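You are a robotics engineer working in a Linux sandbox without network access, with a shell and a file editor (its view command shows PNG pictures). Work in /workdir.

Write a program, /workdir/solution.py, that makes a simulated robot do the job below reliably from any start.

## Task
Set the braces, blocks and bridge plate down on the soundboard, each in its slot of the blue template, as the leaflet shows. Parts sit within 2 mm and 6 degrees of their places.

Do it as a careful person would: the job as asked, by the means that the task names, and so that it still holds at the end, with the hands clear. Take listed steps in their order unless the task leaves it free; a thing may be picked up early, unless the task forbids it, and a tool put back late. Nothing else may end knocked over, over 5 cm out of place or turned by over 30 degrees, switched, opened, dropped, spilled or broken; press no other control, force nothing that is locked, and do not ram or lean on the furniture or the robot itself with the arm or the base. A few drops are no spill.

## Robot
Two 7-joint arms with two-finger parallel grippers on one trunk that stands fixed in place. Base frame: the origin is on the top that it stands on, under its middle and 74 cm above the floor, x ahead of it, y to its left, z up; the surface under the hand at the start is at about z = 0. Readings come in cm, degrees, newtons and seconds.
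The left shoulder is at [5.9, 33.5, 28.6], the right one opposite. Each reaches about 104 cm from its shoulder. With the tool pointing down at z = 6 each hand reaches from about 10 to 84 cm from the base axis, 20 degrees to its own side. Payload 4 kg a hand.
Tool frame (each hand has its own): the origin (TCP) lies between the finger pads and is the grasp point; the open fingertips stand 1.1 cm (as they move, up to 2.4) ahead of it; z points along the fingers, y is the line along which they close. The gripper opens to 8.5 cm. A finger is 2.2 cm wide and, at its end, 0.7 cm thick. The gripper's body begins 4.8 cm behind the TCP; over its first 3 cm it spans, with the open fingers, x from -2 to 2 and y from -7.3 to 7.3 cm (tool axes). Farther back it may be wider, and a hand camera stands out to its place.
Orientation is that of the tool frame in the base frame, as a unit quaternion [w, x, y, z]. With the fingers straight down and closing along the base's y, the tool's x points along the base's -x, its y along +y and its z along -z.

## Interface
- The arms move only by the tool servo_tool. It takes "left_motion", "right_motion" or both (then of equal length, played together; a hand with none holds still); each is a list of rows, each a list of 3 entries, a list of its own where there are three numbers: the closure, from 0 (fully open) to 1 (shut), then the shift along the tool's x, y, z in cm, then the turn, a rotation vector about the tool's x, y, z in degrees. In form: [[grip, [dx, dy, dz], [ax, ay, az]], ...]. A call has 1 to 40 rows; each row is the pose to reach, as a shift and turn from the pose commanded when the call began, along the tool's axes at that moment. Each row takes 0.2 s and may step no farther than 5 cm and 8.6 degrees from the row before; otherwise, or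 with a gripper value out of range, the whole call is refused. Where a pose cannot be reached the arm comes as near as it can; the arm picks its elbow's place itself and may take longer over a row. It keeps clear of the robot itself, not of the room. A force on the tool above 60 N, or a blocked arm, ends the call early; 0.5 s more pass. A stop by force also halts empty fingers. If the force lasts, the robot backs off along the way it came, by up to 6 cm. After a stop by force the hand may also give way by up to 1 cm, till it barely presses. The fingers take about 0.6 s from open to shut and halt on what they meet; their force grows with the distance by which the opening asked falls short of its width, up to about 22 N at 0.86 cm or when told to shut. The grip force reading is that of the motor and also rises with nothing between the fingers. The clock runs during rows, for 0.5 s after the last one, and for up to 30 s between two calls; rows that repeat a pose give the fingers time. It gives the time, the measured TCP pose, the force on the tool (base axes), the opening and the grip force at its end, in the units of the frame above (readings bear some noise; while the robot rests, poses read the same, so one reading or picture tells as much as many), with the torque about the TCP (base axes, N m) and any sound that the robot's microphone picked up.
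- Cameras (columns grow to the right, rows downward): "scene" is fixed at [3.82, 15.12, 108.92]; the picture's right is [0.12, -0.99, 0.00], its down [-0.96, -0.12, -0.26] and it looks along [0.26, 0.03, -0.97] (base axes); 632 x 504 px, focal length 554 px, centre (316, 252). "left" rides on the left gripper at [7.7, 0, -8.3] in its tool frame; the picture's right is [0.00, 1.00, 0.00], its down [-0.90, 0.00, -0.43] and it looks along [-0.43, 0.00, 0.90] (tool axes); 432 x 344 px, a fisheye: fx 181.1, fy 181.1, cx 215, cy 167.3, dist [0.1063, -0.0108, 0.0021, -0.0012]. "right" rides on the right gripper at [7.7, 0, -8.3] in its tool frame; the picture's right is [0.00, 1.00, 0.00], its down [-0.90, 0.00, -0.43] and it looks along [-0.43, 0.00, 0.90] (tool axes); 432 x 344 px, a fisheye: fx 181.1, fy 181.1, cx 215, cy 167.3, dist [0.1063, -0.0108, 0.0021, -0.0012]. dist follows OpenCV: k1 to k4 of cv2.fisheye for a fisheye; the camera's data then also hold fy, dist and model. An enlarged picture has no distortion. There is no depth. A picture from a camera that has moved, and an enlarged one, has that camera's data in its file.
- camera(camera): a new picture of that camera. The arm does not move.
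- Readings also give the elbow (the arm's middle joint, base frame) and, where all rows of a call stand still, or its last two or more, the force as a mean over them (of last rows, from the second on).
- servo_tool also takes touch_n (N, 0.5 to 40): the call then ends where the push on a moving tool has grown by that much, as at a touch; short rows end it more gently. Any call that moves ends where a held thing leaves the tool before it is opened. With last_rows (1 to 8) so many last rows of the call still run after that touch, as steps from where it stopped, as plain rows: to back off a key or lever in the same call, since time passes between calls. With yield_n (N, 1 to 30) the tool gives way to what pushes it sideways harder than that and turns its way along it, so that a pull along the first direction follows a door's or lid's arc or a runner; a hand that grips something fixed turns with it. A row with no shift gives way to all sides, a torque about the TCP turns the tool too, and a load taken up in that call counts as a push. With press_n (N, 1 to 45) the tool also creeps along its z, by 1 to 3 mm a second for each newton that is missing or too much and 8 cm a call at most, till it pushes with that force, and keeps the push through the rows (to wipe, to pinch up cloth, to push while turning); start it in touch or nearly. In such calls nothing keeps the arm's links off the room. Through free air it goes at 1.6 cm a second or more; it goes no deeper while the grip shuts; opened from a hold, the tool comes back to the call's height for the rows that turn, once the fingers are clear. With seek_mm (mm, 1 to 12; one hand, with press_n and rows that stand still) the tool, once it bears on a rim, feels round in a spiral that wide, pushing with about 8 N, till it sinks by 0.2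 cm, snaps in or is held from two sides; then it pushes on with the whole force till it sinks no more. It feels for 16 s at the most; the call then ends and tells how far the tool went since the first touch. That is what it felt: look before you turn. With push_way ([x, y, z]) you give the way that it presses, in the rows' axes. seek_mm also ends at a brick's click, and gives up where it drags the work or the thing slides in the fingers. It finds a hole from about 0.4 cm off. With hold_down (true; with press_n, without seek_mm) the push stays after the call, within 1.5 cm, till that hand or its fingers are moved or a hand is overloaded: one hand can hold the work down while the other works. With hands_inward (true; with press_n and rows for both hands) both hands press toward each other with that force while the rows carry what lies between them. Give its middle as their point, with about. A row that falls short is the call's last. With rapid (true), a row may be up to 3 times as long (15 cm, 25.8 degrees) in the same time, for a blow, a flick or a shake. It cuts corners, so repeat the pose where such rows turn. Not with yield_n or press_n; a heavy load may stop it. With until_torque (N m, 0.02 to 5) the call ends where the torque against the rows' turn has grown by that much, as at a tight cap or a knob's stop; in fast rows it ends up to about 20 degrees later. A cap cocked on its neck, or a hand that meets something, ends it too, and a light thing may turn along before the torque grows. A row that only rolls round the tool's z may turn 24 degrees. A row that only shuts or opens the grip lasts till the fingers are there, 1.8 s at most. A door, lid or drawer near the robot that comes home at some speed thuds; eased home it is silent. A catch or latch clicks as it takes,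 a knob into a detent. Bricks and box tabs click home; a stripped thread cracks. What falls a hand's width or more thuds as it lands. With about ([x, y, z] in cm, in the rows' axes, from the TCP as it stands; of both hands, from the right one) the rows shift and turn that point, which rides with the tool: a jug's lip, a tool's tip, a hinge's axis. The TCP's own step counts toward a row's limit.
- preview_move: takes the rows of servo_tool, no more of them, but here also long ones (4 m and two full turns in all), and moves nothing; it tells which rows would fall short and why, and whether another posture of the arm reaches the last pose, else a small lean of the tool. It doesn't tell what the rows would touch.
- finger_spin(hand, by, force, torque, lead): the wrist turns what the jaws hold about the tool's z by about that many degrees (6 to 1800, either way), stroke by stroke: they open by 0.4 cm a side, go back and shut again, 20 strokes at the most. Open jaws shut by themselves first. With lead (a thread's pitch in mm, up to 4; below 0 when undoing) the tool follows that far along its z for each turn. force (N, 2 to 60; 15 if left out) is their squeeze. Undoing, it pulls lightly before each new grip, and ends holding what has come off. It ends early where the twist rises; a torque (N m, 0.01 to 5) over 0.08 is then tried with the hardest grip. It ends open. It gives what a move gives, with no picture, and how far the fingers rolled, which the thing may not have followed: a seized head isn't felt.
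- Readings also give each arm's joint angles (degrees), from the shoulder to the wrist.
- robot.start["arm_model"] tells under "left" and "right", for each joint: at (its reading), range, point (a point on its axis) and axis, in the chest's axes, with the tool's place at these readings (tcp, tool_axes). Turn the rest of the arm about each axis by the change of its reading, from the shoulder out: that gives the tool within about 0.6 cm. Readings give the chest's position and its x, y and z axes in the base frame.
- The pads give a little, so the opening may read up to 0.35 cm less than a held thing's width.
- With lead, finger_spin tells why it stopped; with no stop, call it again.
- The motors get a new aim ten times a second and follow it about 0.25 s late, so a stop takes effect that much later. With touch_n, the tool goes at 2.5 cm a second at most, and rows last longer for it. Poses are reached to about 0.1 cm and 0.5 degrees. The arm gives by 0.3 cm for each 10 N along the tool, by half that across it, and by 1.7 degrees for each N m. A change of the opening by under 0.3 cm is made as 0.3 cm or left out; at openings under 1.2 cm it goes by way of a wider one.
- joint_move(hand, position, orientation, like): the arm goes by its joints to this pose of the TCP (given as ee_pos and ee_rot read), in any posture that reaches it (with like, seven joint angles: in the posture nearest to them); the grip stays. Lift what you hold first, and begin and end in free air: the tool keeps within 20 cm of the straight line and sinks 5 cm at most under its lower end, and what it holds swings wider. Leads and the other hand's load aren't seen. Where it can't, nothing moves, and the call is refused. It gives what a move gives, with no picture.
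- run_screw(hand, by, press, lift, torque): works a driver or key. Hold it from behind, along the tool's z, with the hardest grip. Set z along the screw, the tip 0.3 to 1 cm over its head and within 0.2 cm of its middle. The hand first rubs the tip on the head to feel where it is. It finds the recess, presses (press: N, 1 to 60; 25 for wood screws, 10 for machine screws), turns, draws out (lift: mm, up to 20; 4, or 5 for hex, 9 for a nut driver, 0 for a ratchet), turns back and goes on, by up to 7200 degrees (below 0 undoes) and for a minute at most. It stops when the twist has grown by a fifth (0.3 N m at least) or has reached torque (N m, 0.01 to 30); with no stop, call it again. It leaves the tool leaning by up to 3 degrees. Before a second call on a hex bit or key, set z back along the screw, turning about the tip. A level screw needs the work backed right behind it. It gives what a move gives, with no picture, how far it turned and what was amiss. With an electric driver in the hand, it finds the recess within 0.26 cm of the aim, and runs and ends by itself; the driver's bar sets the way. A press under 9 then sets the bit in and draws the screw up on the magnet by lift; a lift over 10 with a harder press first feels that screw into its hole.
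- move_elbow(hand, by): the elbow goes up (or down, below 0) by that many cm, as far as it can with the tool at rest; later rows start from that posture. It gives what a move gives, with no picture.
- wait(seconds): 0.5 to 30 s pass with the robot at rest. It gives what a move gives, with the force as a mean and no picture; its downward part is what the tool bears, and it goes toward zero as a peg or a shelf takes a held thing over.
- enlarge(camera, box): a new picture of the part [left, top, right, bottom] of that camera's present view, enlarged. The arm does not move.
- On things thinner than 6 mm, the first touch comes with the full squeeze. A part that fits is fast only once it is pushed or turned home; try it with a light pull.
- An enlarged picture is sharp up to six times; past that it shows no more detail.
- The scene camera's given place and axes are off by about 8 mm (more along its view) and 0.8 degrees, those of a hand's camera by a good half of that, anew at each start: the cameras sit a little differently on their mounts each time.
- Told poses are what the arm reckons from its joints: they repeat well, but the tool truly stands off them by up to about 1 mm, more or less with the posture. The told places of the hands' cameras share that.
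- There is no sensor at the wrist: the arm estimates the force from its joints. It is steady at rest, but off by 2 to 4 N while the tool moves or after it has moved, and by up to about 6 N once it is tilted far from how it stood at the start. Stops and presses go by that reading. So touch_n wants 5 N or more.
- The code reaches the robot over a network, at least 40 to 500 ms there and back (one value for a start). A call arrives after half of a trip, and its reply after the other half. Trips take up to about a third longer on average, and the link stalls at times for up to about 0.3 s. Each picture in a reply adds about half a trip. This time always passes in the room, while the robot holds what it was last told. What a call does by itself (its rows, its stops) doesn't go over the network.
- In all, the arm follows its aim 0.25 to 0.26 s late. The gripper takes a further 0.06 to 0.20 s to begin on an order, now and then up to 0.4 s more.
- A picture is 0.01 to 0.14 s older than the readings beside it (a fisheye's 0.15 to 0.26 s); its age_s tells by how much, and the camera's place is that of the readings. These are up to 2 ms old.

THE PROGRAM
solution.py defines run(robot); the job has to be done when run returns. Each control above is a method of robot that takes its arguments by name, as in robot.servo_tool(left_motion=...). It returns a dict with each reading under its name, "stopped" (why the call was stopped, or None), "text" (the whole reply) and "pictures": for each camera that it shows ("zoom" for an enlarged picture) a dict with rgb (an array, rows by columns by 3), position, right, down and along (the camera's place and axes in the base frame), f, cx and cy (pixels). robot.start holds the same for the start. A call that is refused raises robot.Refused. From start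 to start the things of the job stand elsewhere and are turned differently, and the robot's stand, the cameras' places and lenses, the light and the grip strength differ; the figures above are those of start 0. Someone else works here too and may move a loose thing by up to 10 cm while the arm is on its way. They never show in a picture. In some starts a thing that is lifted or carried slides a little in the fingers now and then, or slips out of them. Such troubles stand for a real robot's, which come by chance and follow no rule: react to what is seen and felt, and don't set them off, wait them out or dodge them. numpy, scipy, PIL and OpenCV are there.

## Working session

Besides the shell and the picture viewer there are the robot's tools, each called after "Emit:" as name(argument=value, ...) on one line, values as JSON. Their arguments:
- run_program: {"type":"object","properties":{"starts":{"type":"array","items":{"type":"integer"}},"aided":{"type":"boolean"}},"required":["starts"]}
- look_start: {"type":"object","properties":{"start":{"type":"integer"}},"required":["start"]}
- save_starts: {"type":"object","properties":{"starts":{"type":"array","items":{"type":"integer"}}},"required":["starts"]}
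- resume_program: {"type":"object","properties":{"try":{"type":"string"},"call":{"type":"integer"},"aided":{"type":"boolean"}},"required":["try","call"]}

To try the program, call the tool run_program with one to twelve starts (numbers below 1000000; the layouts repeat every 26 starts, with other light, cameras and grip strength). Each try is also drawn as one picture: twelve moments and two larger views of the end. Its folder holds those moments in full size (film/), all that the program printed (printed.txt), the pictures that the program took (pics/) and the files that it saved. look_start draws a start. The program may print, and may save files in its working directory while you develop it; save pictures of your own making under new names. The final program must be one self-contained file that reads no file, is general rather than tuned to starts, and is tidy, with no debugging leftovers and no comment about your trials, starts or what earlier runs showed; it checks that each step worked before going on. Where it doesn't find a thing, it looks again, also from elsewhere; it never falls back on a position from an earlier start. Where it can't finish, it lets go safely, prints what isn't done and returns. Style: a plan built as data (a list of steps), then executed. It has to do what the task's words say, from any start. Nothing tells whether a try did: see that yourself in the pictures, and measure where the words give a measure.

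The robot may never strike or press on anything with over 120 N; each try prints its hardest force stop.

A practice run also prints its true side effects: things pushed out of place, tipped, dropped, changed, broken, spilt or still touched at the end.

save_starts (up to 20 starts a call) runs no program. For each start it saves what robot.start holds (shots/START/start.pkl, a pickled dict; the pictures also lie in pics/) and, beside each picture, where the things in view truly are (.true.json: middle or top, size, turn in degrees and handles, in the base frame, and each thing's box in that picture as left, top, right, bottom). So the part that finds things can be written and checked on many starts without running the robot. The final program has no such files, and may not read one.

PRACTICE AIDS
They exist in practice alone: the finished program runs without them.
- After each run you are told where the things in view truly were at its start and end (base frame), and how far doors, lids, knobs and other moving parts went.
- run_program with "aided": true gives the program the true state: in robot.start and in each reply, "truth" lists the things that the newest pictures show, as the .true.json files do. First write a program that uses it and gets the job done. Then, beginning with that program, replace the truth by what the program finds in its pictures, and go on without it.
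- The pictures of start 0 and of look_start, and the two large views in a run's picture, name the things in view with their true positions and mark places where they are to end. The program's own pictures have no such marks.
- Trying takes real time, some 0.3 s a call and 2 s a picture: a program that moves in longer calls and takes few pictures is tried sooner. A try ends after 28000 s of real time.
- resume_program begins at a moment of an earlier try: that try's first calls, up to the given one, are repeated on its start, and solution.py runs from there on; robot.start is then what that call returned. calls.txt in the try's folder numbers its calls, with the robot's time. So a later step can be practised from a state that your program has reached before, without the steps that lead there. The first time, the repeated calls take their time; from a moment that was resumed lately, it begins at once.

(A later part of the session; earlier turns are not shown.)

```bash
cd /workdir; cat dev/ba.py; cat dev/outline.py; cat dev/top.py; cat dev/mont.py; cat dev/build.sh
```

```text
import pickle,numpy as np,cv2
from scipy.spatial.transform import Rotation as Rot
from scipy.optimize import least_squares
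from scipy.ndimage import map_coordinates
np.set_printoptions(precision=3,suppress=True,linewidth=200)
log=pickle.load(open('runs/005_start0/log.pkl','rb'))
views=[(i//6,r['pictures']['zoom']) for i,r in enumerate(log) if 'zoom' in r['pictures']]
def px(a,b): 
    d=np.array([(a-585)*0.04,(403-b)*0.04]);t=np.radians(0.55)
    return np.array([[np.cos(t),-np.sin(t)],[np.sin(t),np.cos(t)]])@d*0.985
S={'wide':((326,657),(760,232),1.0),'slim':((331,147),(759,579),.8),'trans':((862,606),(864,207),1.0),'long':((367,556),(304,221),.7),'short':((288,561),(239,308),.7),
's1':((747,299),(836,300),.7),'s2':((746,510),(835,512),.7),'f1':((435,212),(498,150),.7),'f2':((503,282),(567,220),.7),'f3':((502,524),(564,588),.7),'f4':((430,594),(493,658),.7),
'neck':((944,466),(945,348),2.7),'tail':((178,450),(179,351),1.5)}
names=list(S);sl=[]
for n,(a,b,w) in S.items():
    a,b=px(*a),px(*b);sl.append([*(a+b)/2,np.degrees(np.arctan2(*(b-a)[::-1])),np.linalg.norm(b-a),w])
sl=np.array(sl);plate=np.array([px(414,538),px(479,475),px(480,329),px(416,267)]);hole=np.array([*px(736,405),3.1])
def unpack(x):
    i=0;o=[]
    for n in (65,8,3,4,6,8*6):
        o.append(x[i:i+n]);i+=n
    return o
x0=np.r_[sl.ravel(),plate.ravel(),hole,[52-403*.04,22-585*.04,-90.55,1.7],np.zeros(6),np.zeros(48)]
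def samples(x):
    sl,pl,ho,*_=unpack(x);P=[];N=[]
    polys=[]
    for k,(u,v,a,L,W) in enumerate(sl.reshape(-1,5)):
        d=np.array([np.cos(np.radians(a)),np.sin(np.radians(a))]);n=np.array([-d[1],d[0]])
        polys.append([np.array([u,v])+d*L/2*s+n*W/2*t for s,t in((-1,-1),(1,-1),(1,1),(-1,1))])
    polys.append(pl.reshape(4,2))
    for k,p in enumerate(polys):
        for j in range(4):
            a,b=p[j],p[(j+1)%4];m=CNT.setdefault((k,j),max(3,int(np.linalg.norm(b-a)/0.3)))
            L=LEN.setdefault((k,j),np.linalg.norm(b-a));e=(0.18 if k<13 else .4)/L
            t=np.linspace(e,1-e,m)[:,None];P.append(a+(b-a)*t);d=(b-a)/np.linalg.norm(b-a);N.append(np.tile([d[1],-d[0]],(m,1)))
    t=np.linspace(0,2*np.pi,40,endpoint=False);c=np.c_[np.cos(t),np.sin(t)];P.append(ho[:2]+ho[2]*c);N.append(c)
    return np.vstack(P),np.vstack(N)
CNT={};LEN={}
def cam(x,k,p):
    *_,m,pv=unpack(x);pv=pv.reshape(8,6)[k]
    R=np.c_[p['right'],p['down'],p['along']];R=Rot.from_matrix(R).as_matrix()
    return p['position']+R@m[:3]+pv[:3],Rot.from_rotvec(np.radians(pv[3:])).as_matrix()@R@Rot.from_rotvec(np.radians(m[3:])).as_matrix()
def world(x,P):
    b=unpack(x)[3];a=np.radians(b[2]);R=np.array([[np.cos(a),-np.sin(a)],[np.sin(a),np.cos(a)]])
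    return np.c_[P@R.T+b[:2],np.full(len(P),b[3])]
def proj(x,k,p,W):
    c,R=cam(x,k,p);d=(W-c)@R
    return d[:,:2]/d[:,2:]*p['f']+[p['cx'],p['cy']]
def measure(x,reach):
    P,N=samples(x);keep=np.linalg.norm(P,axis=1)>0.9
    M=[]
    for k,p in views:
        W=world(x,P);a=proj(x,k,p,W);t=proj(x,k,p,world(x,P+0.01*np.c_[-N[:,1],N[:,0]]))-a;t/=np.linalg.norm(t,axis=1)[:,None]
        n=np.c_[t[:,1],-t[:,0]];o=proj(x,k,p,world(x,P+0.01*N))-a;sc=(n*o).sum(1)/0.01;n*=np.sign(sc)[:,None];sc=abs(sc)
        low=(proj(x,k,p,W-[0,0,.3])-a);wall=-(low*n).sum(1)/sc
        s=np.linspace(-reach,reach,41)
        pts=a[:,None]+n[:,None]*(s[None,:,None]*sc[:,None,None])
        ok=keep&(pts.min((1,2))>2)&(pts.max((1,2))<429)
        img=p['rgb'].astype('f4');c=0
        for dt in(-1,0,1):
            q=(pts+t[:,None]*dt*1.2).astype('f4');c=c+cv2.remap(img,q[...,0],q[...,1],cv2.INTER_LINEAR)/3
        g=c[...,2]-0.55*c[...,0]
        hi=g[:,-8:].mean(1);lo=g[:,:8].mean(1)
        ok&=(hi-lo>20)&(c[:,-8:,2].mean(1)>c[:,-8:,0].mean(1)*1.1)
        f=(g-lo[:,None])/np.maximum(hi-lo,1)[:,None]
        idx=40-np.argmax(f[:,::-1]<0.5,axis=1);idx=np.clip(idx,0,39);r=np.arange(len(f))
        e=s[idx]+(0.5-f[r,idx])/(f[r,idx+1]-f[r,idx]+1e-9)*(s[1]-s[0])
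        ok&=abs(e)<reach*0.75
        M.append((np.where(ok)[0],(a+n*(e*sc)[:,None])[ok],n[ok],sc[ok],wall[ok]))
    return M
def res(x,M,free):
    P,N=samples(x);W=world(x,P);o=[]
    for (k,p),(i,q,n,sc,wall) in zip(views,M):
        o.append(((proj(x,k,p,W[i])-q)*n).sum(1)/0.3*np.where(wall>0.01,0.4,1)*0.3)
    *_,m,pv=unpack(x);pv=pv.reshape(8,6)
    o+= [(pv[:,:3]/0.04).ravel(),(pv[:,3:]/0.08).ravel(),m[:3]/.3,m[3:]/.4]
    s=x[:65].reshape(-1,5)
    for k in(0,1): 
        a=np.radians(s[k,2]);o.append([(-np.sin(a)*s[k,0]+np.cos(a)*s[k,1])*1e3])
    o.append([(s[0,2]+s[1,2])*1e2])
    o.append((x-x0)[:76]*free)
    return np.concatenate(o)
x=x0.copy()
for reach,free in((0.6,100),(0.4,30),(0.3,1),(0.22,0.1),(0.2,.1),(0.15,.1),(0.15,.1)):
    M=measure(x,reach)
    nm=sum(len(m[0]) for m in M)
    r=res(x,M,free);J=np.array([(res(x+1e-5*e,M,free)-r)/1e-5 for e in np.eye(len(x))]).T
    for it in range(6):
        r=res(x,M,free);w=np.ones(len(r));w[:nm]=1/(1+(r[:nm]/(2*np.median(abs(r[:nm]))))**2)
        x=x-np.linalg.solve(J.T@(J*w[:,None]),J.T@(w*r))
    print(reach,nm,np.median(abs(r[:nm])),unpack(x)[3],unpack(x)[4])
sl,pl,ho,b,m,pv=unpack(x)
for n,s in zip(names,sl.reshape(-1,5)):print(n,s)
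print(pl.reshape(4,2),ho,pv.reshape(8,6))
P,N=samples(x);W=world(x,P);E=[];WL=[]
for (k,p),(i,q,n,sc,wall) in zip(views,M):
    e=((proj(x,k,p,W[i])-q)*n).sum(1);E.append(e/sc);WL.append(wall)
E=np.concatenate(E);WL=np.concatenate(WL)
for a,b in((-1,-.1),(-.1,0),(0,.03),(.03,.1),(.1,1)):
    k=(WL>a)&(WL<=b);print(a,b,k.sum(),np.median(E[k]),np.std(E[k]))
pickle.dump(x,open('/tmp/ba.pkl','wb'))
import re
src=open('dev/ba.py').read().split("x=x0.copy()")[0];exec(src)
from scipy.interpolate import CubicSpline
x=pickle.load(open('/tmp/ba.pkl','rb'))
th=np.radians(np.arange(0,360,1.));c=np.array([-3,0]);D=np.c_[np.cos(th),np.sin(th)]
rs=np.arange(22,5,-.01);out=[]
for k,p in views:
    P=(c+D[:,None]*rs[None,:,None]).reshape(-1,2);uv=proj(x,k,p,world(x,P)).reshape(len(th),len(rs),2).astype('f4')
    col=cv2.remap(p['rgb'].astype('f4'),uv[...,0],uv[...,1],cv2.INTER_LINEAR);g=col[...,2]-.55*col[...,0]
    blue=(col[...,2]>col[...,0]*1.15)&(col[...,2]>60);ok=(uv.min(-1)>2)&(uv.max(-1)<429);row=np.full(len(th),np.nan)
    cpos=cam(x,k,p)[0]
    for i in range(len(th)):
        j=np.argmax(blue[i])
        if j<30 or j>len(rs)-40 or not ok[i,j-30:j+30].all():continue
        if col[i,j-28:j-18,0].mean()<1.3*col[i,j-28:j-18,2].mean():continue
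        hi=g[i,j+15:j+25].mean();lo=g[i,j-28:j-18].mean();jj=j-20+np.argmax(g[i,j-20:j+20]>(hi+lo)/2);row[i]=rs[jj]+.005
    out.append(row)
r=np.nanmedian(out,0);print(np.nanmedian(abs(np.array(out)-r)),np.nanmax(abs(r[1:]-r[:0:-1])))
half=np.r_[r[0],np.nanmean([r[1:180],r[:180:-1]],0),r[180]];P=c+D[:181]*half[:,None]
def curve(k):
    pts=np.r_[k,k[-2::-1]*[1,-1]];return CubicSpline(np.arange(len(pts)),pts,bc_type='periodic')(np.linspace(0,len(pts)-1,3000))
s=np.r_[0,np.cumsum(np.linalg.norm(np.diff(P,axis=0),axis=1))]
for n in (12,15,18):
    k0=np.c_[[np.interp(np.linspace(0,s[-1],n),s,P[:,j]) for j in(0,1)]].T
    def f(z):
        k=k0+z.reshape(-1,2);k[[0,-1],1]=0;C=curve(k);a=np.unwrap(np.arctan2(C[:1500,1],C[:1500,0]+3));return np.r_[np.interp(th[:181],a,np.linalg.norm(C[:1500]-c,axis=1))-half,z*.01]
    z=least_squares(f,np.zeros(2*n));k=k0+z.x.reshape(-1,2);k[[0,-1],1]=0;print(n,np.std(z.fun[:181]),abs(z.fun[:181]).max(),[tuple(map(float,np.round(a,2))) for a in k])
import pickle,numpy as np,cv2,json,sys
def proj(p,P):
    d=P-p['position']
    x,y,z=d@p['right'],d@p['down'],d@p['along']
    if p.get('model')=='fisheye':
        r=np.hypot(x,y);th=np.arctan2(r,z);k=p['dist'];td=th*(1+k[0]*th**2+k[1]*th**4+k[2]*th**6+k[3]*th**8)
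        return p['cx']+p['f']*x/r*td,p['cy']+p['f']*y/r*td
    return p['cx']+p['f']*x/z,p['cy']+p['f']*y/z
res=0.2
xs=np.arange(90,-30,-res);ys=np.arange(100,-25,-res)
X,Y=np.meshgrid(xs,ys,indexing='ij')
out=[]
for s,c in [(0,'scene'),(0,'left'),(7,'scene'),(2,'scene'),(4,'scene'),(23,'scene')]:
    p=pickle.load(open(f'shots/{s}/start.pkl','rb'))['pictures'][c]
    u,v=proj(p,np.stack([X,Y,X*0],-1))
    im=cv2.remap(p['rgb'],u.astype('f4'),v.astype('f4'),cv2.INTER_CUBIC)[:,:,::-1].copy()
    for x in range(-20,90,10): 
        cv2.line(im,(0,int((90-x)/res)),(1000,int((90-x)/res)),(0,200,0),1);cv2.putText(im,str(x),(0,int((90-x)/res)),0,.4,(0,255,255))
    for y in range(-20,100,10): 
        cv2.line(im,(int((100-y)/res),0),(int((100-y)/res),1000),(0,200,0),1);cv2.putText(im,str(y),(int((100-y)/res),10),0,.4,(0,255,255))
    out.append(im)
cv2.imwrite('/tmp/a.png',np.vstack([np.hstack(out[:3]),np.hstack(out[3:])]))
import sys,glob,cv2,numpy as np
def mont(ims,cols,path,scale=1):
    H=max(i.shape[0] for i in ims);W=max(i.shape[1] for i in ims)
    rows=-(-len(ims)//cols);o=np.zeros((rows*H,cols*W,3),np.uint8)
    for k,i in enumerate(ims): o[k//cols*H:k//cols*H+i.shape[0],k%cols*W:k%cols*W+i.shape[1]]=i
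    cv2.imwrite(path,cv2.resize(o,None,fx=scale,fy=scale,interpolation=cv2.INTER_CUBIC if scale>1 else cv2.INTER_AREA))
if __name__=='__main__':
    # mont.py rundir cols scale n1 n2 ...
    d=glob.glob(f'/workdir/runs/{sys.argv[1]}*')[0];ims=[]
    allf=sorted(glob.glob(d+'/pics/*.png'),key=lambda f:int(f.split('/')[-1].split('_')[0]))
    for a in sys.argv[4:]:
        lo,hi=(a.split('-')+[a])[:2]
        for f in allf:
            n=int(f.split('/')[-1].split('_')[0])
            if int(lo)<=n<=int(hi):
                im=cv2.imread(f);cv2.putText(im,str(n),(4,16),0,.5,(0,255,255));ims.append(im)
    mont(ims,int(sys.argv[2]),'/tmp/a.png',float(sys.argv[3]))
cd /workdir; cat src/[0-9]*.py > solution.py
```

View /workdir/start0/pics/000_scene.png

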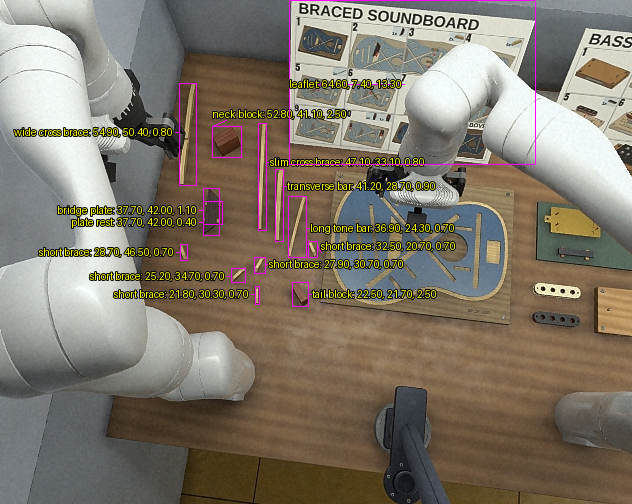

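```bash
cd /workdir; ls runs/*/; ls runs/005_start0/pics | head -80; python3 dev/mont.py 005 4 0.9 0-23; cat shots/0/pics/000_scene.true.json | head -60
```

```text
runs/002_start1/:
pics

runs/004_start0/:
calls.txt
film
film.png
pics
printed.txt
solution.py

runs/005_start0/:
calls.txt
film
film.png
log.pkl
pics
printed.txt
solution.py

runs/006_start0/:
calls.txt
film
film.png
pics
printed.txt
solution.py

runs/007_start0/:
calls.txt
film
film.png
log.pkl
pics
printed.txt
solution.py

runs/008_start0/:
calls.txt
film
film.png
log.pkl
pics
printed.txt
solution.py

runs/009_start3/:
calls.txt
film
film.png
log.pkl
pics
printed.txt
solution.py
000_left.json
000_left.png
000_right.json
000_right.png
000_scene.json
000_scene.png
005_right.json
005_right.png
006_zoom.json
006_zoom.png
007_zoom.json
007_zoom.png
008_zoom.json
008_zoom.png
009_zoom.json
009_zoom.png
010_zoom.json
010_zoom.png
014_right.json
014_right.png
015_zoom.json
015_zoom.png
016_zoom.json
016_zoom.png
017_zoom.json
017_zoom.png
018_zoom.json
018_zoom.png
019_zoom.json
019_zoom.png
023_right.json
023_right.png
024_zoom.json
024_zoom.png
025_zoom.json
025_zoom.png
026_zoom.json
026_zoom.png
027_zoom.json
027_zoom.png
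028_zoom.json
028_zoom.png
032_right.json
032_right.png
033_zoom.json
033_zoom.png
034_zoom.json
034_zoom.png
035_zoom.json
035_zoom.png
036_zoom.json
036_zoom.png
037_zoom.json
037_zoom.png
041_right.json
041_right.png
042_zoom.json
042_zoom.png
043_zoom.json
043_zoom.png
044_zoom.json
044_zoom.png
045_zoom.json
045_zoom.png
046_zoom.json
046_zoom.png
049_right.json
049_right.png
050_zoom.json
050_zoom.png
051_zoom.json
051_zoom.png
052_zoom.json
052_zoom.png
053_zoom.json
053_zoom.png
054_zoom.json
054_zoom.png
058_right.json
058_right.png
{"time_s": 0.0, "things": [{"name": "wide cross brace", "centre": [54.9, 50.4, 0.8], "size": [23.8, 0.9, 1.5], "yaw": -176.0, "tilt": 0, "foot_top_z": [0.0, 1.5], "box": [179, 83, 196, 185]}, {"name": "slim cross brace", "centre": [47.1, 33.1, 0.8], "size": [23.8, 0.7, 1.5], "yaw": 6.0, "tilt": 0, "foot_top_z": [0.0, 1.5], "box": [258, 123, 266, 230]}, {"name": "transverse bar", "centre": [41.2, 28.7, 0.9], "size": [15.6, 0.9, 1.7], "yaw": 5.0, "tilt": 0, "foot_top_z": [0.0, 1.7], "box": [275, 169, 283, 241]}, {"name": "long tone bar", "centre": [36.9, 24.3, 0.7], "size": [13.3, 0.6, 1.4], "yaw": -6.0, "tilt": 0, "foot_top_z": [0.0, 1.4], "box": [288, 196, 306, 257]}, {"name": "short tone bar", "centre": [7.1, 46.7, 0.7], "size": [10.0, 0.6, 1.4], "yaw": -133.0, "tilt": 0, "foot_top_z": [0.0, 1.4]}, {"name": "short brace", "centre": [51.7, 9.5, 0.7], "size": [3.4, 0.6, 1.3], "yaw": 95.0, "tilt": 0, "foot_top_z": [0.0, 1.3]}, {"name": "short brace", "centre": [21.8, 30.3, 0.7], "size": [3.4, 0.6, 1.3], "yaw": -173.0, "tilt": 0, "foot_top_z": [0.0, 1.3], "box": [255, 286, 259, 304]}, {"name": "short brace", "centre": [25.2, 34.7, 0.7], "size": [3.4, 0.6, 1.3], "yaw": -39.0, "tilt": 0, "foot_top_z": [0.0, 1.3], "box": [231, 268, 245, 282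]}, {"name": "short brace", "centre": [28.7, 46.5, 0.7], "size": [3.4, 0.6, 1.3], "yaw": 26.0, "tilt": 0, "foot_top_z": [0.0, 1.3], "box": [180, 244, 187, 260]}, {"name": "short brace", "centre": [32.5, 20.7, 0.7], "size": [3.4, 0.6, 1.3], "yaw": 29.0, "tilt": 0, "foot_top_z": [0.0, 1.3], "box": [308, 241, 317, 257]}, {"name": "short brace", "centre": [27.9, 30.7, 0.7], "size": [3.4, 0.6, 1.3], "yaw": -22.0, "tilt": 0, "foot_top_z": [0.0, 1.3], "box": [254, 257, 265, 273]}, {"name": "neck block", "centre": [52.8, 41.1, 2.5], "size": [2.6, 4.6, 5.0], "yaw": 39.0, "tilt": 0, "foot_top_z": [0.0, 5.0], "box": [212, 126, 241, 157]}, {"name": "tail block", "centre": [22.5, 21.7, 2.5], "size": [1.4, 3.8, 5.0], "yaw": -53.0, "tilt": 0, "foot_top_z": [0.0, 5.0], "box": [292, 282, 308, 306]}, {"name": "bridge plate", "centre": [37.7, 42.0, 1.1], "size": [2.4, 10.4, 0.5], "yaw": -87.0, "tilt": 0, "foot_top_z": [0.8, 1.3], "box": [203, 188, 219, 235]}, {"name": "leaflet", "centre": [64.6, 7.4, 13.3], "size": [42.0, 19.3, 26.5], "yaw": -90.0, "tilt": 0, "foot_top_z": [0.0, 26.5], "box": [289, 0, 535, 164]}, {"name": "plate rest", "centre": [37.7, 42.0, 0.4], "size": [3.2, 4.4, 0.8], "yaw": -87.0, "tilt": 0, "foot_top_z": [0.0, 0.8], "box": [203, 201, 222, 224]}]}
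```

View /tmp/a.png

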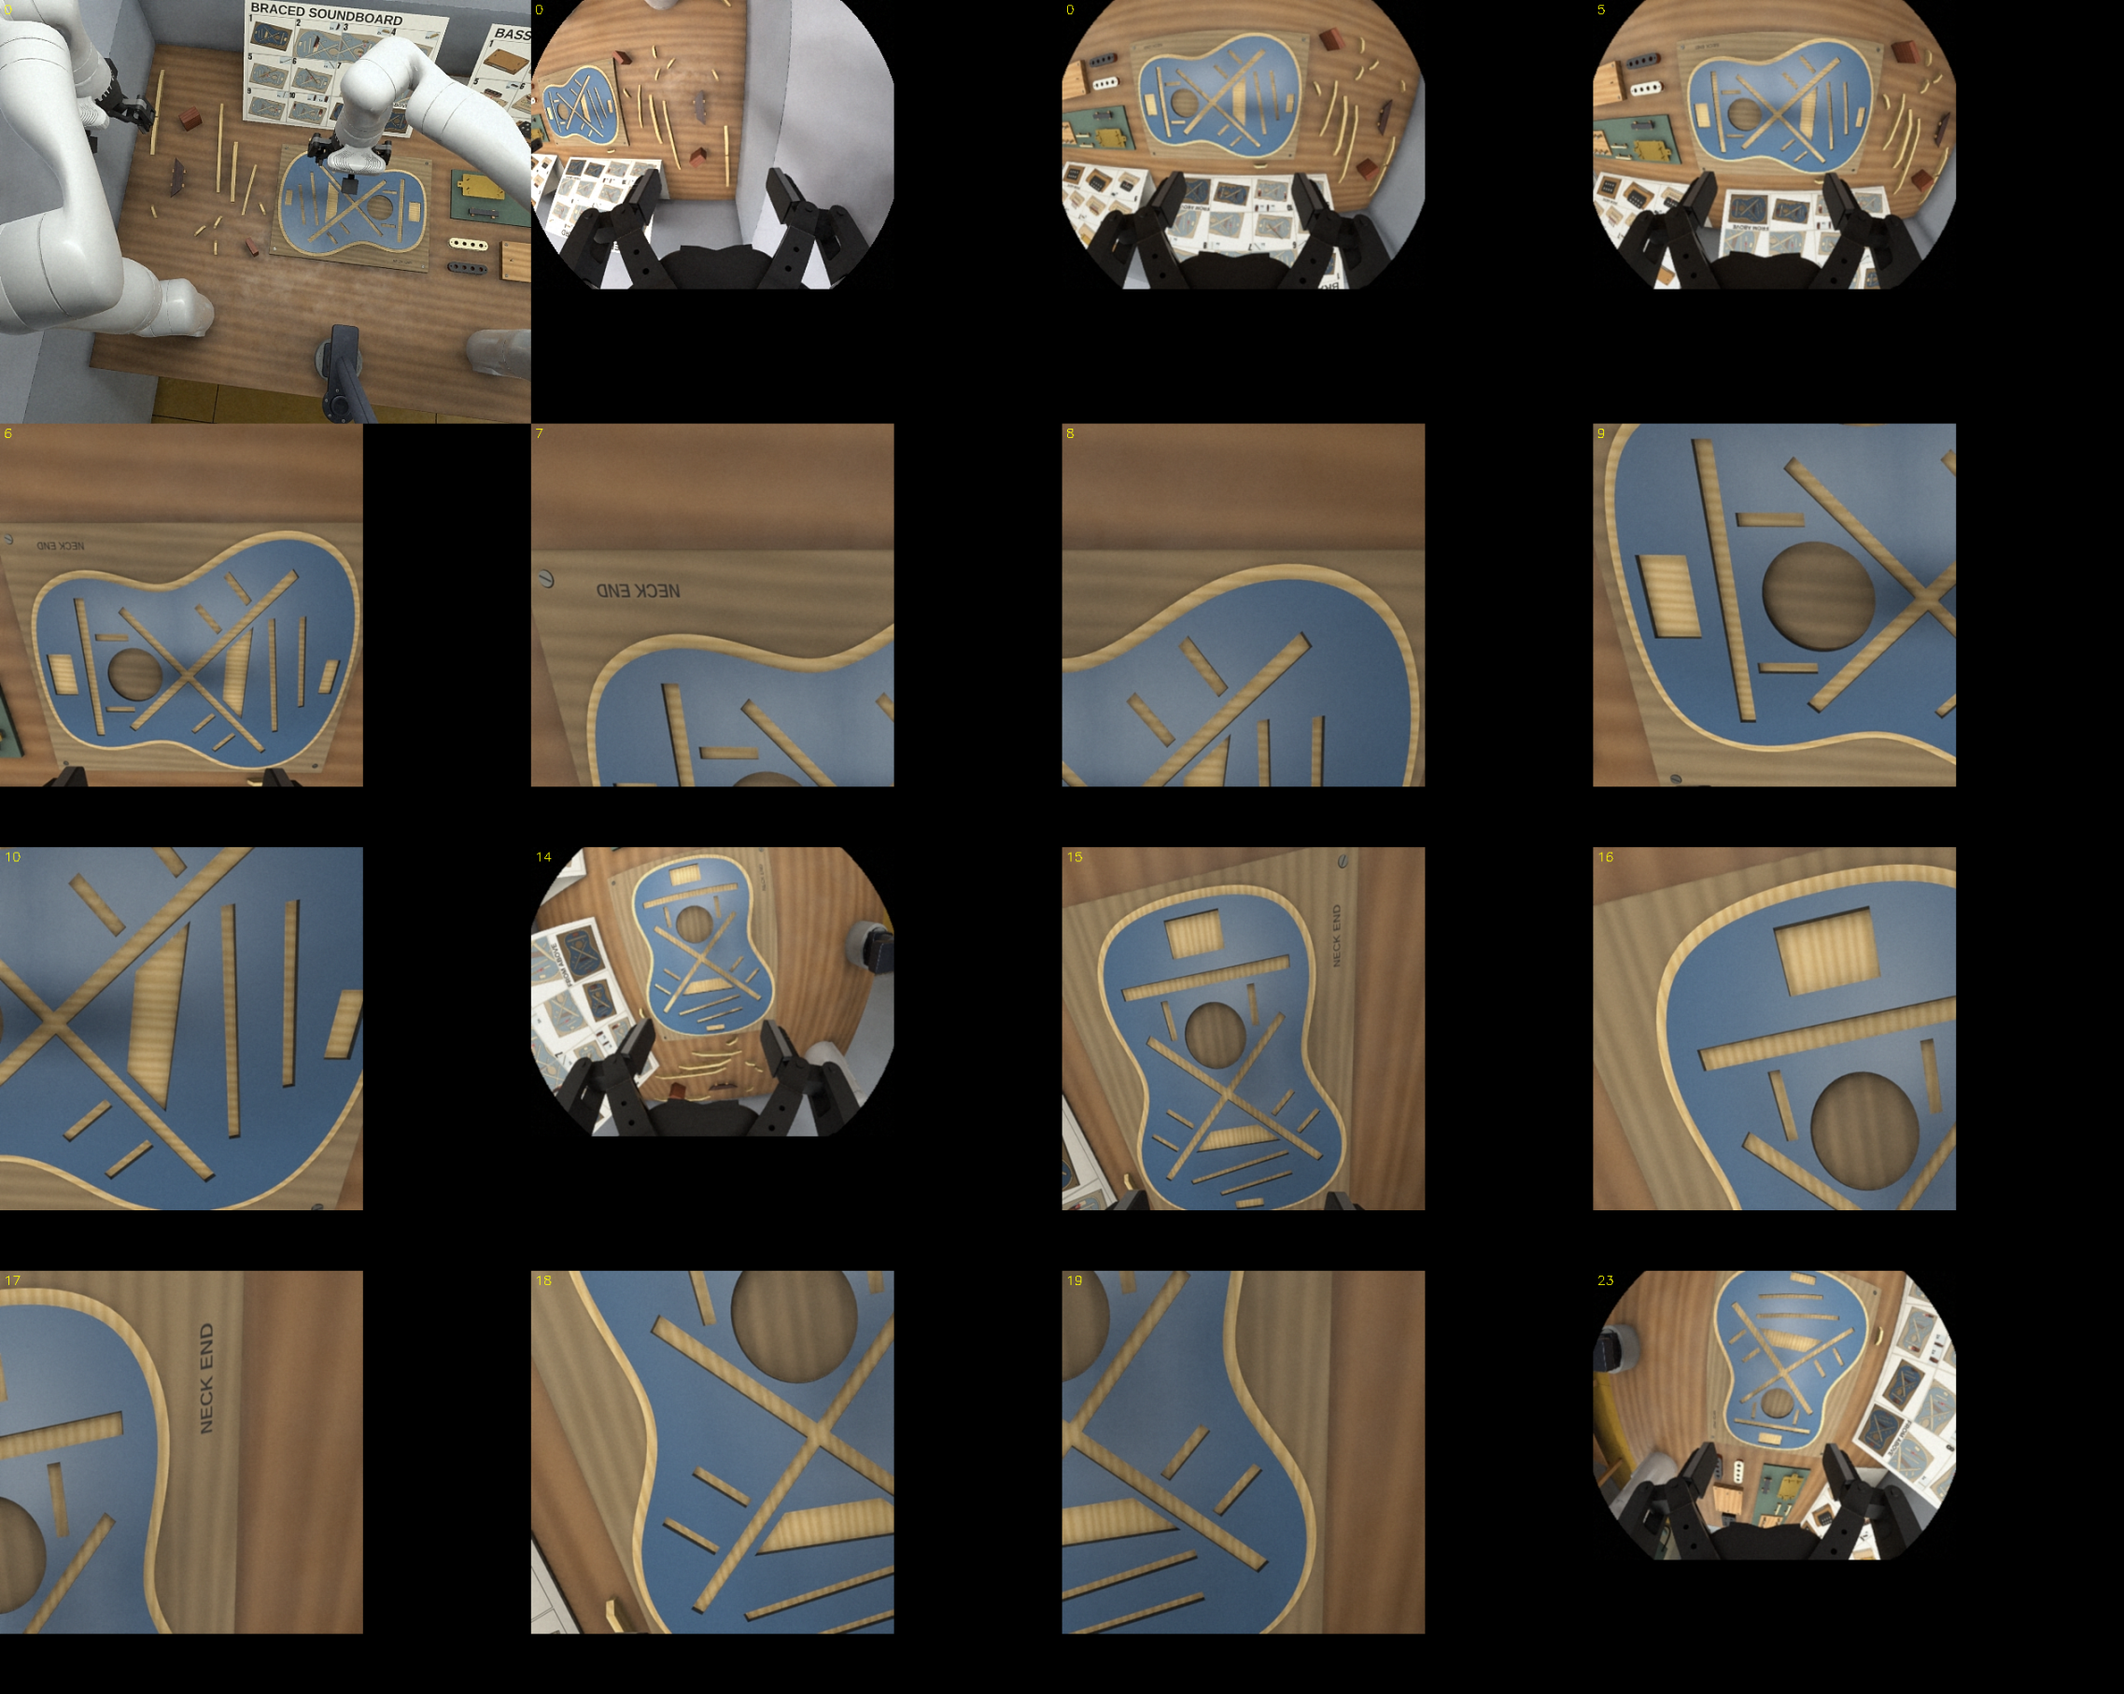

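```bash
cd /workdir; cat runs/008_start0/solution.py | tail -90; cat runs/008_start0/printed.txt | head -80; python3 - <<'E'
import pickle
s=pickle.load(open('shots/0/start.pkl','rb'))
for k,v in s.items():
    if k=='pictures':
        for c,p in v.items(): print(c,{a:(b if a!='rgb' else b.shape) for a,b in p.items()})
    else: print(k,type(v),v if k!='text' else len(v))
E
```

```text
import numpy as np, sys, pickle
sys.path.insert(0,'/workdir/dev')
from kin import *
np.set_printoptions(precision=3,suppress=True,linewidth=200)
def run(robot):
    K={h:Kin(robot.start,h) for h in('left','right')}
    log=[];S={'r':robot.start,'g':0}
    h='right'
    def go(h,p,R):
        q=K[h].solve(np.array(p,float),R)
        S['r']=r=robot.joint_move(hand=h,position=list(map(float,p)),orientation=quat(R),like=list(map(float,q)))
        S['p']=np.array(p,float);S['R']=R
    def mv(p,R=None,g=None,n=None,**k):
        if R is None:R=S['R']
        if g is not None:S['g']=g
        d=S['R'].T@(np.array(p)-S['p']);a=rv(S['R'].T@R);n=n or int(max(1,np.linalg.norm(d)/1.5+1,np.linalg.norm(a)/5+1))
        S['r']=r=robot.servo_tool(right_motion=[[S['g'],list(d*i/n),list(a*i/n)] for i in range(1,n+1)],**k)
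        S['p']=np.array(p,float);S['R']=R
        if r['stopped']: S['p']=np.array(r['right_ee_pos']);S['R']=mat(r['right_ee_rot'])
        print(np.round(p,2),r['right_ee_pos'],np.round(rv(mat(r['right_ee_rot'])@R.T),2),r['right_force'],r['right_wrist_torque'],r['right_gripper_width'],r['right_grasp_force'],r['stopped'],r['clock'],[l for l in r['text'].split('\n') if 'sound' in l or 'hear' in l])
    def shots(boxes):
        robot.wait(seconds=.5)
        log.append(robot.camera(camera=h)['pictures'][h])
        for b in boxes: log.append(robot.enlarge(camera=h,box=b)['pictures']['zoom'])
    go('left',[22,43,45],Rt(150))
    go(h,[20,0,8],Rt(-30));mv([20,0,4],g=.9);mv([20,0,2],touch_n=5,n=10);mv([20,0,8])
    B=np.array([35.725,-1.189]);ba=-90.13
    def job(c,yaw,z,w,uv,ang,boxes):
        go(h,[*c,10],Rt(yaw));mv([*c,10],g=1-(w+1.3)/8.5);mv([*c,z+2]);mv([*c,z]);shots(boxes[:1]);mv([*c,z],g=1);shots(boxes[:1]);mv([*c,10])
        t=B+rot([0,0,ba])[:2,:2]@uv
        go(h,[*t,10],Rt(ang+ba));mv([*t,z+2.5]);shots(boxes)
        mv([*t,z+1.2],touch_n=6,n=10);shots(boxes[:1]);p=S['p'];mv(p,g=1-(w+1.3)/8.5);mv(p+[0,0,3]);shots(boxes[:1]);mv(p+[0,0,8])
    job([32.5,20.7],29,2.95,.6,[8.06,4.16],0,[[155,110,275,230],[175,130,255,210]])
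    job([41.2,28.7],5,3.0,.9,[10.915,0],90,[[155,110,275,230],[155,0,275,120],[100,0,330,230]])
    job([22.5,21.7],37,5.5,1.4,[-15.815,0],90,[[155,110,275,230],[135,80,295,240]])
    pickle.dump(log,open('log.pkl','wb'))
[20  0  4] [19.98, -0.01, 3.98] [-0.19  0.17  0.2 ] [0.7, -0.3, 1.1] [-0.08, 0.13, 0.05] 0.87 0.1 None 15.9 []
[20  0  2] [20.02, 0.03, 2.45] [-0.22  0.06  0.2 ] [0.0, -0.3, 1.7] [-0.01, -0.07, -0.06] 0.87 0.0 stopped in row 10 (right hand): the force on the tool changed by as much as was asked; the commanded pose now lies on the row's line, as far along as the tool got 18.4 []
[20  0  8] [19.99, -0.05, 8.02] [ 0.14  0.08 -0.11] [-0.4, 0.0, -0.5] [0.0, 0.04, 0.13] 0.87 0.1 None 19.8 []
[32.5 20.7 10. ] [32.5, 20.69, 10.0] [-0.14  0.08  0.07] [-0.9, 0.0, 0.6] [-0.02, -0.08, -0.03] 1.88 0.1 None 24.9 []
[32.5  20.7   4.95] [32.5, 20.74, 4.94] [-0.14  0.08 -0.04] [-0.6, -0.5, 1.3] [0.06, -0.05, 0.06] 1.88 0.1 None 26.3 []
[32.5  20.7   2.95] [32.52, 20.68, 2.94] [-0.14  0.08  0.07] [-1.3, -0.3, 1.1] [0.1, -0.07, -0.02] 1.88 0.1 None 27.2 []
[32.5  20.7   2.95] [32.52, 20.68, 2.97] [-0.14  0.08  0.07] [-1.1, -0.5, 0.6] [0.12, -0.04, -0.03] 0.59 20.9 None 29.8 []
[32.5 20.7 10. ] [32.51, 20.74, 10.04] [-0.14  0.08 -0.04] [1.2, 0.2, -0.2] [-0.11, 0.23, 0.03] 0.59 21.1 None 32.6 []
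[39.87 -9.26  5.45] [39.87, -9.26, 5.43] [ 0.16 -0.   -0.03] [0.8, -0.2, 0.9] [0.02, 0.16, -0.06] 0.59 20.7 None 39.3 []
[39.87 -9.26  4.15] [39.83, -9.22, 4.39] [ 0.16 -0.   -0.03] [-1.7, 0.2, 1.7] [0.0, -0.24, 0.03] 0.59 21.0 stopped in row 10 (right hand): the force on the tool changed by as much as was asked; the commanded pose now lies on the row's line, as far along as the tool got 43.2 []
[39.83 -9.22  4.39] [39.84, -9.21, 4.39] [0. 0. 0.] [-1.7, 0.3, 1.5] [-0.02, -0.24, 0.05] 1.88 0.2 None 45.4 []
[39.83 -9.22  7.39] [39.86, -9.28, 7.43] [ 0.08 -0.08 -0.  ] [-0.8, -0.1, -1.5] [0.08, -0.11, -0.06] 1.88 0.0 None 46.5 []
[39.83 -9.22 12.39] [39.86, -9.21, 12.4] [ 0.08 -0.08 -0.  ] [-0.4, -0.5, -0.6] [0.15, -0.05, -0.03] 1.88 0.0 None 49.1 []
[41.2 28.7 10. ] [41.17, 28.73, 9.95] [-0.24  0.22 -0.19] [1.1, -1.3, 1.1] [0.23, 0.15, -0.18] 2.21 0.0 None 54.9 []
[41.2 28.7  5. ] [41.19, 28.69, 4.95] [-0.24  0.33 -0.19] [-0.2, -0.5, 0.8] [0.1, 0.02, 0.03] 2.21 0.0 None 56.2 []
[41.2 28.7  3. ] [41.16, 28.65, 2.95] [-0.24  0.33 -0.19] [0.9, -0.2, 0.2] [0.0, 0.11, 0.09] 2.21 0.1 None 57.2 []
[41.2 28.7  3. ] [41.19, 28.68, 3.0] [-0.24  0.22 -0.19] [1.1, 0.3, 0.4] [-0.1, 0.13, 0.06] 0.87 21.8 None 59.6 []
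[41.2 28.7 10. ] [41.2, 28.72, 10.05] [-0.24  0.33 -0.19] [0.0, 0.0, 0.0] [-0.03, 0.06, 0.01] 0.87 21.6 None 62.3 []
[ 35.7 -12.1   5.5] [35.69, -12.07, 5.48] [0.   0.   0.02] [0.4, -0.1, 0.8] [-0.05, 0.07, 0.03] 0.87 21.5 None 68.7 []
[ 35.7 -12.1   4.2] [35.73, -12.08, 4.46] [0.   0.11 0.02] [1.0, 0.6, 3.0] [-0.17, 0.18, 0.0] 0.87 21.8 stopped in row 10 (right hand): the force on the tool changed by as much as was asked; the commanded pose now lies on the row's line, as far along as the tool got 72.9 []
[ 35.73 -12.08   4.46] [35.72, -12.08, 4.45] [0. 0. 0.] [0.7, 0.8, 2.3] [-0.19, 0.12, 0.0] 2.21 0.0 None 75.0 []
[ 35.73 -12.08   7.46] [35.7, -12.1, 7.5] [-0.   -0.11 -0.  ] [0.9, 0.4, -0.5] [-0.05, 0.1, -0.03] 2.21 0.0 None 76.2 []
[ 35.73 -12.08  12.46] [35.72, -12.1, 12.49] [-0.   -0.11 -0.  ] [-0.3, -0.3, -0.8] [0.01, 0.03, 0.02] 2.21 0.1 None 78.8 []
[22.5 21.7 10. ] [22.49, 21.69, 9.97] [-0.25  0.04 -0.17] [0.1, -0.1, 1.0] [0.06, -0.08, -0.08] 2.72 0.1 None 82.7 []
[22.5 21.7  7.5] [22.51, 21.72, 7.47] [-0.25  0.04 -0.28] [-0.6, -0.4, 2.1] [0.09, -0.14, 0.0] 2.72 0.1 None 83.7 []
[22.5 21.7  5.5] [22.44, 21.66, 5.47] [-0.25  0.04 -0.17] [0.8, 0.0, 0.7] [0.02, 0.14, 0.1] 2.72 0.0 None 84.6 []
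[22.5 21.7  5.5] [22.44, 21.67, 5.51] [-0.25  0.04 -0.17] [0.8, 0.1, 0.9] [-0.01, 0.12, 0.06] 1.4 22.0 None 87.0 []
[22.5 21.7 10. ] [22.55, 21.66, 10.05] [ 0.    0.   -0.17] [-0.5, 0.5, -0.7] [-0.04, -0.09, 0.14] 1.4 22.0 None 89.6 []
[35.76 14.63  8.  ] [35.73, 14.62, 8.01] [0.   0.   0.36] [0.4, 0.4, 0.9] [-0.06, 0.12, 0.12] 1.4 21.8 None 92.5 []
[35.76 14.63  6.7 ] [35.77, 14.7, 7.36] [0.   0.   0.36] [-0.4, -1.0, 3.1] [0.09, 0.08, 0.08] 1.4 22.0 stopped in row 9 (right hand): the force on the tool changed by as much as was asked; the commanded pose now lies on the row's line, as far along as the tool got 96.2 []
[35.77 14.7   7.36] [35.76, 14.69, 7.35] [ 0.    0.   -0.57] [-0.5, -0.2, 1.4] [0.04, -0.04, 0.02] 2.72 0.1 None 98.4 []
[35.77 14.7  10.36] [35.79, 14.62, 10.38] [ 0.11 -0.11 -0.57] [-0.1, 1.3, -0.3] [-0.26, 0.03, -0.06] 2.72 0.0 None 99.5 []
[35.77 14.7  15.36] [35.78, 14.61, 15.35] [ 0.11 -0.11 -0.69] [-1.1, -0.7, -0.6] [0.14, -0.14, -0.14] 2.72 0.0 None 102.1 []
stopped <class 'NoneType'> None
text <class 'str'> 684
clock <class 'float'> 0.0
left_ee_pos <class 'list'> [35.52, 45.44, 34.98]
left_ee_rot <class 'list'> [0.001, -0.001, 1.0, 0.0]
left_force <class 'list'> [0.0, 0.0, 0.0]
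left_wrist_torque <class 'list'> [0.0, 0.0, 0.0]
left_gripper_width <class 'float'> 8.51
left_grasp_force <class 'float'> 0.1
left_joint angles <class 'list'> [-13.0, 1.0, 10.3, 97.7, -0.2, 81.3, -156.7]
left_elbow <class 'list'> [6.71, 33.69, 70.7]
right_ee_pos <class 'list'> [37.33, 4.81, 24.19]
right_ee_rot <class 'list'> [0.001, 0.001, 1.0, 0.001]
right_force <class 'list'> [0.0, 0.0, 0.0]
right_wrist_torque <class 'list'> [0.0, 0.0, 0.0]
right_gripper_width <class 'float'> 8.51
right_grasp_force <class 'float'> 0.0
right_joint angles <class 'list'> [50.4, 27.6, 0.4, 82.4, -0.2, 70.0, 129.9]
right_elbow <class 'list'> [18.83, -18.3, 65.9]
chest position <class 'list'> [0.02, -0.02, 28.6]
chest axes <class 'list'> [[1.0, 0.0004, 0.0], [-0.0004, 1.0, 0.0], [0.0, 0.0, 1.0]]
scene {'position': array([  3.82,  15.12, 108.92]), 'right': array([ 0.1208, -0.9927,  0.    ]), 'down': array([-0.9587, -0.1167, -0.2595]), 'along': array([ 0.2576,  0.0313, -0.9657]), 'f': 553.7, 'cx': 316.0, 'cy': 252.0, 'age_s': 0.037, 'rgb': (504, 632, 3)}
right {'position': array([29.62,  4.84, 32.42]), 'right': array([ 2.5e-03,  1.0e+00, -1.0e-04]), 'down': array([ 0.9022, -0.0022,  0.4315]), 'along': array([ 0.4315, -0.0011, -0.9022]), 'f': 181.1, 'cx': 215.0, 'cy': 167.3, 'fy': 181.1, 'dist': array([ 0.1063, -0.0108,  0.0021, -0.0012]), 'model': 'fisheye', 'age_s': 0.198, 'rgb': (344, 432, 3)}
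left {'position': array([27.69, 45.46, 43.3 ]), 'right': array([-2.e-04,  1.e+00, -1.e-03]), 'down': array([9.021e-01, 6.000e-04, 4.315e-01]), 'along': array([ 4.314e-01, -8.000e-04, -9.021e-01]), 'f': 181.1, 'cx': 215.0, 'cy': 167.3, 'fy': 181.1, 'dist': array([ 0.1063, -0.0108,  0.0021, -0.0012]), 'model': 'fisheye', 'age_s': 0.191, 'rgb': (344, 432, 3)}
arm_model <class 'dict'> {'left': {'at': [-12.98, 0.98, 10.33, 97.7, -0.18, 81.27, -156.71], 'range': [[-175.0, 175.0], [-126.0, 126.0], [-175.0, 175.0], [2.0, 145.0], [-175.0, 175.0], [-117.0, 117.0], [-175.0, 175.0]], 'point': [[6.0, 33.0, -12.83], [5.88, 33.52, 0.0], [6.09, 34.23, 21.04], [6.69, 33.72, 42.07], [25.86, 41.3, 38.93], [35.49, 45.43, 37.33], [35.51, 45.42, 20.59]], 'axis': [[0.0, 0.0, -1.0], [-0.2247, 0.9744, 0.0], [0.0167, 0.0039, 0.9999], [-0.3957, 0.9184, 0.0031], [0.9077, 0.3916, -0.1507], [-0.3962, 0.9182, -0.0001], [0.0011, 0.0004, -1.0]], 'slides': [False, False, False, False, False, False, False], 'tcp': [35.53, 45.43, 6.38], 'tool_axes': [[-1.0, -0.0008, -0.0011], [-0.0008, 1.0, 0.0004], [0.0011, 0.0004, -1.0]]}, 'right': {'at': [50.44, 27.58, 0.41, 82.37, -0.19, 69.96, 129.87], 'range': [[-175.0, 175.0], [-126.0, 126.0], [-175.0, 175.0], [2.0, 145.0], [-175.0, 175.0], [-117.0, 117.0], [-175.0, 175.0]], 'point': [[6.0, -33.0, -12.83], [6.41, -33.34, 0.0], [13.11, -26.24, 18.65], [18.82, -18.32, 37.3], [30.93, -2.9, 30.18], [37.31, 4.74, 26.57], [37.32, 4.77, 9.82]], 'axis': [[0.0, 0.0, 1.0], [-0.771, 0.6369, 0.0], [-0.2949, -0.3569, -0.8864], [-0.7669, 0.6417, -0.0033], [-0.6041, -0.7202, 0.3412], [-0.7662, 0.6426, -0.0002], [-0.0012, -0.0012, 1.0]], 'slides': [False, False, False, False, False, False, False], 'tcp': [37.34, 4.79, -4.38], 'tool_axes': [[-1.0, 0.002, -0.0012], [0.002, 1.0, 0.0012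], [0.0012, 0.0012, -1.0]]}}
```

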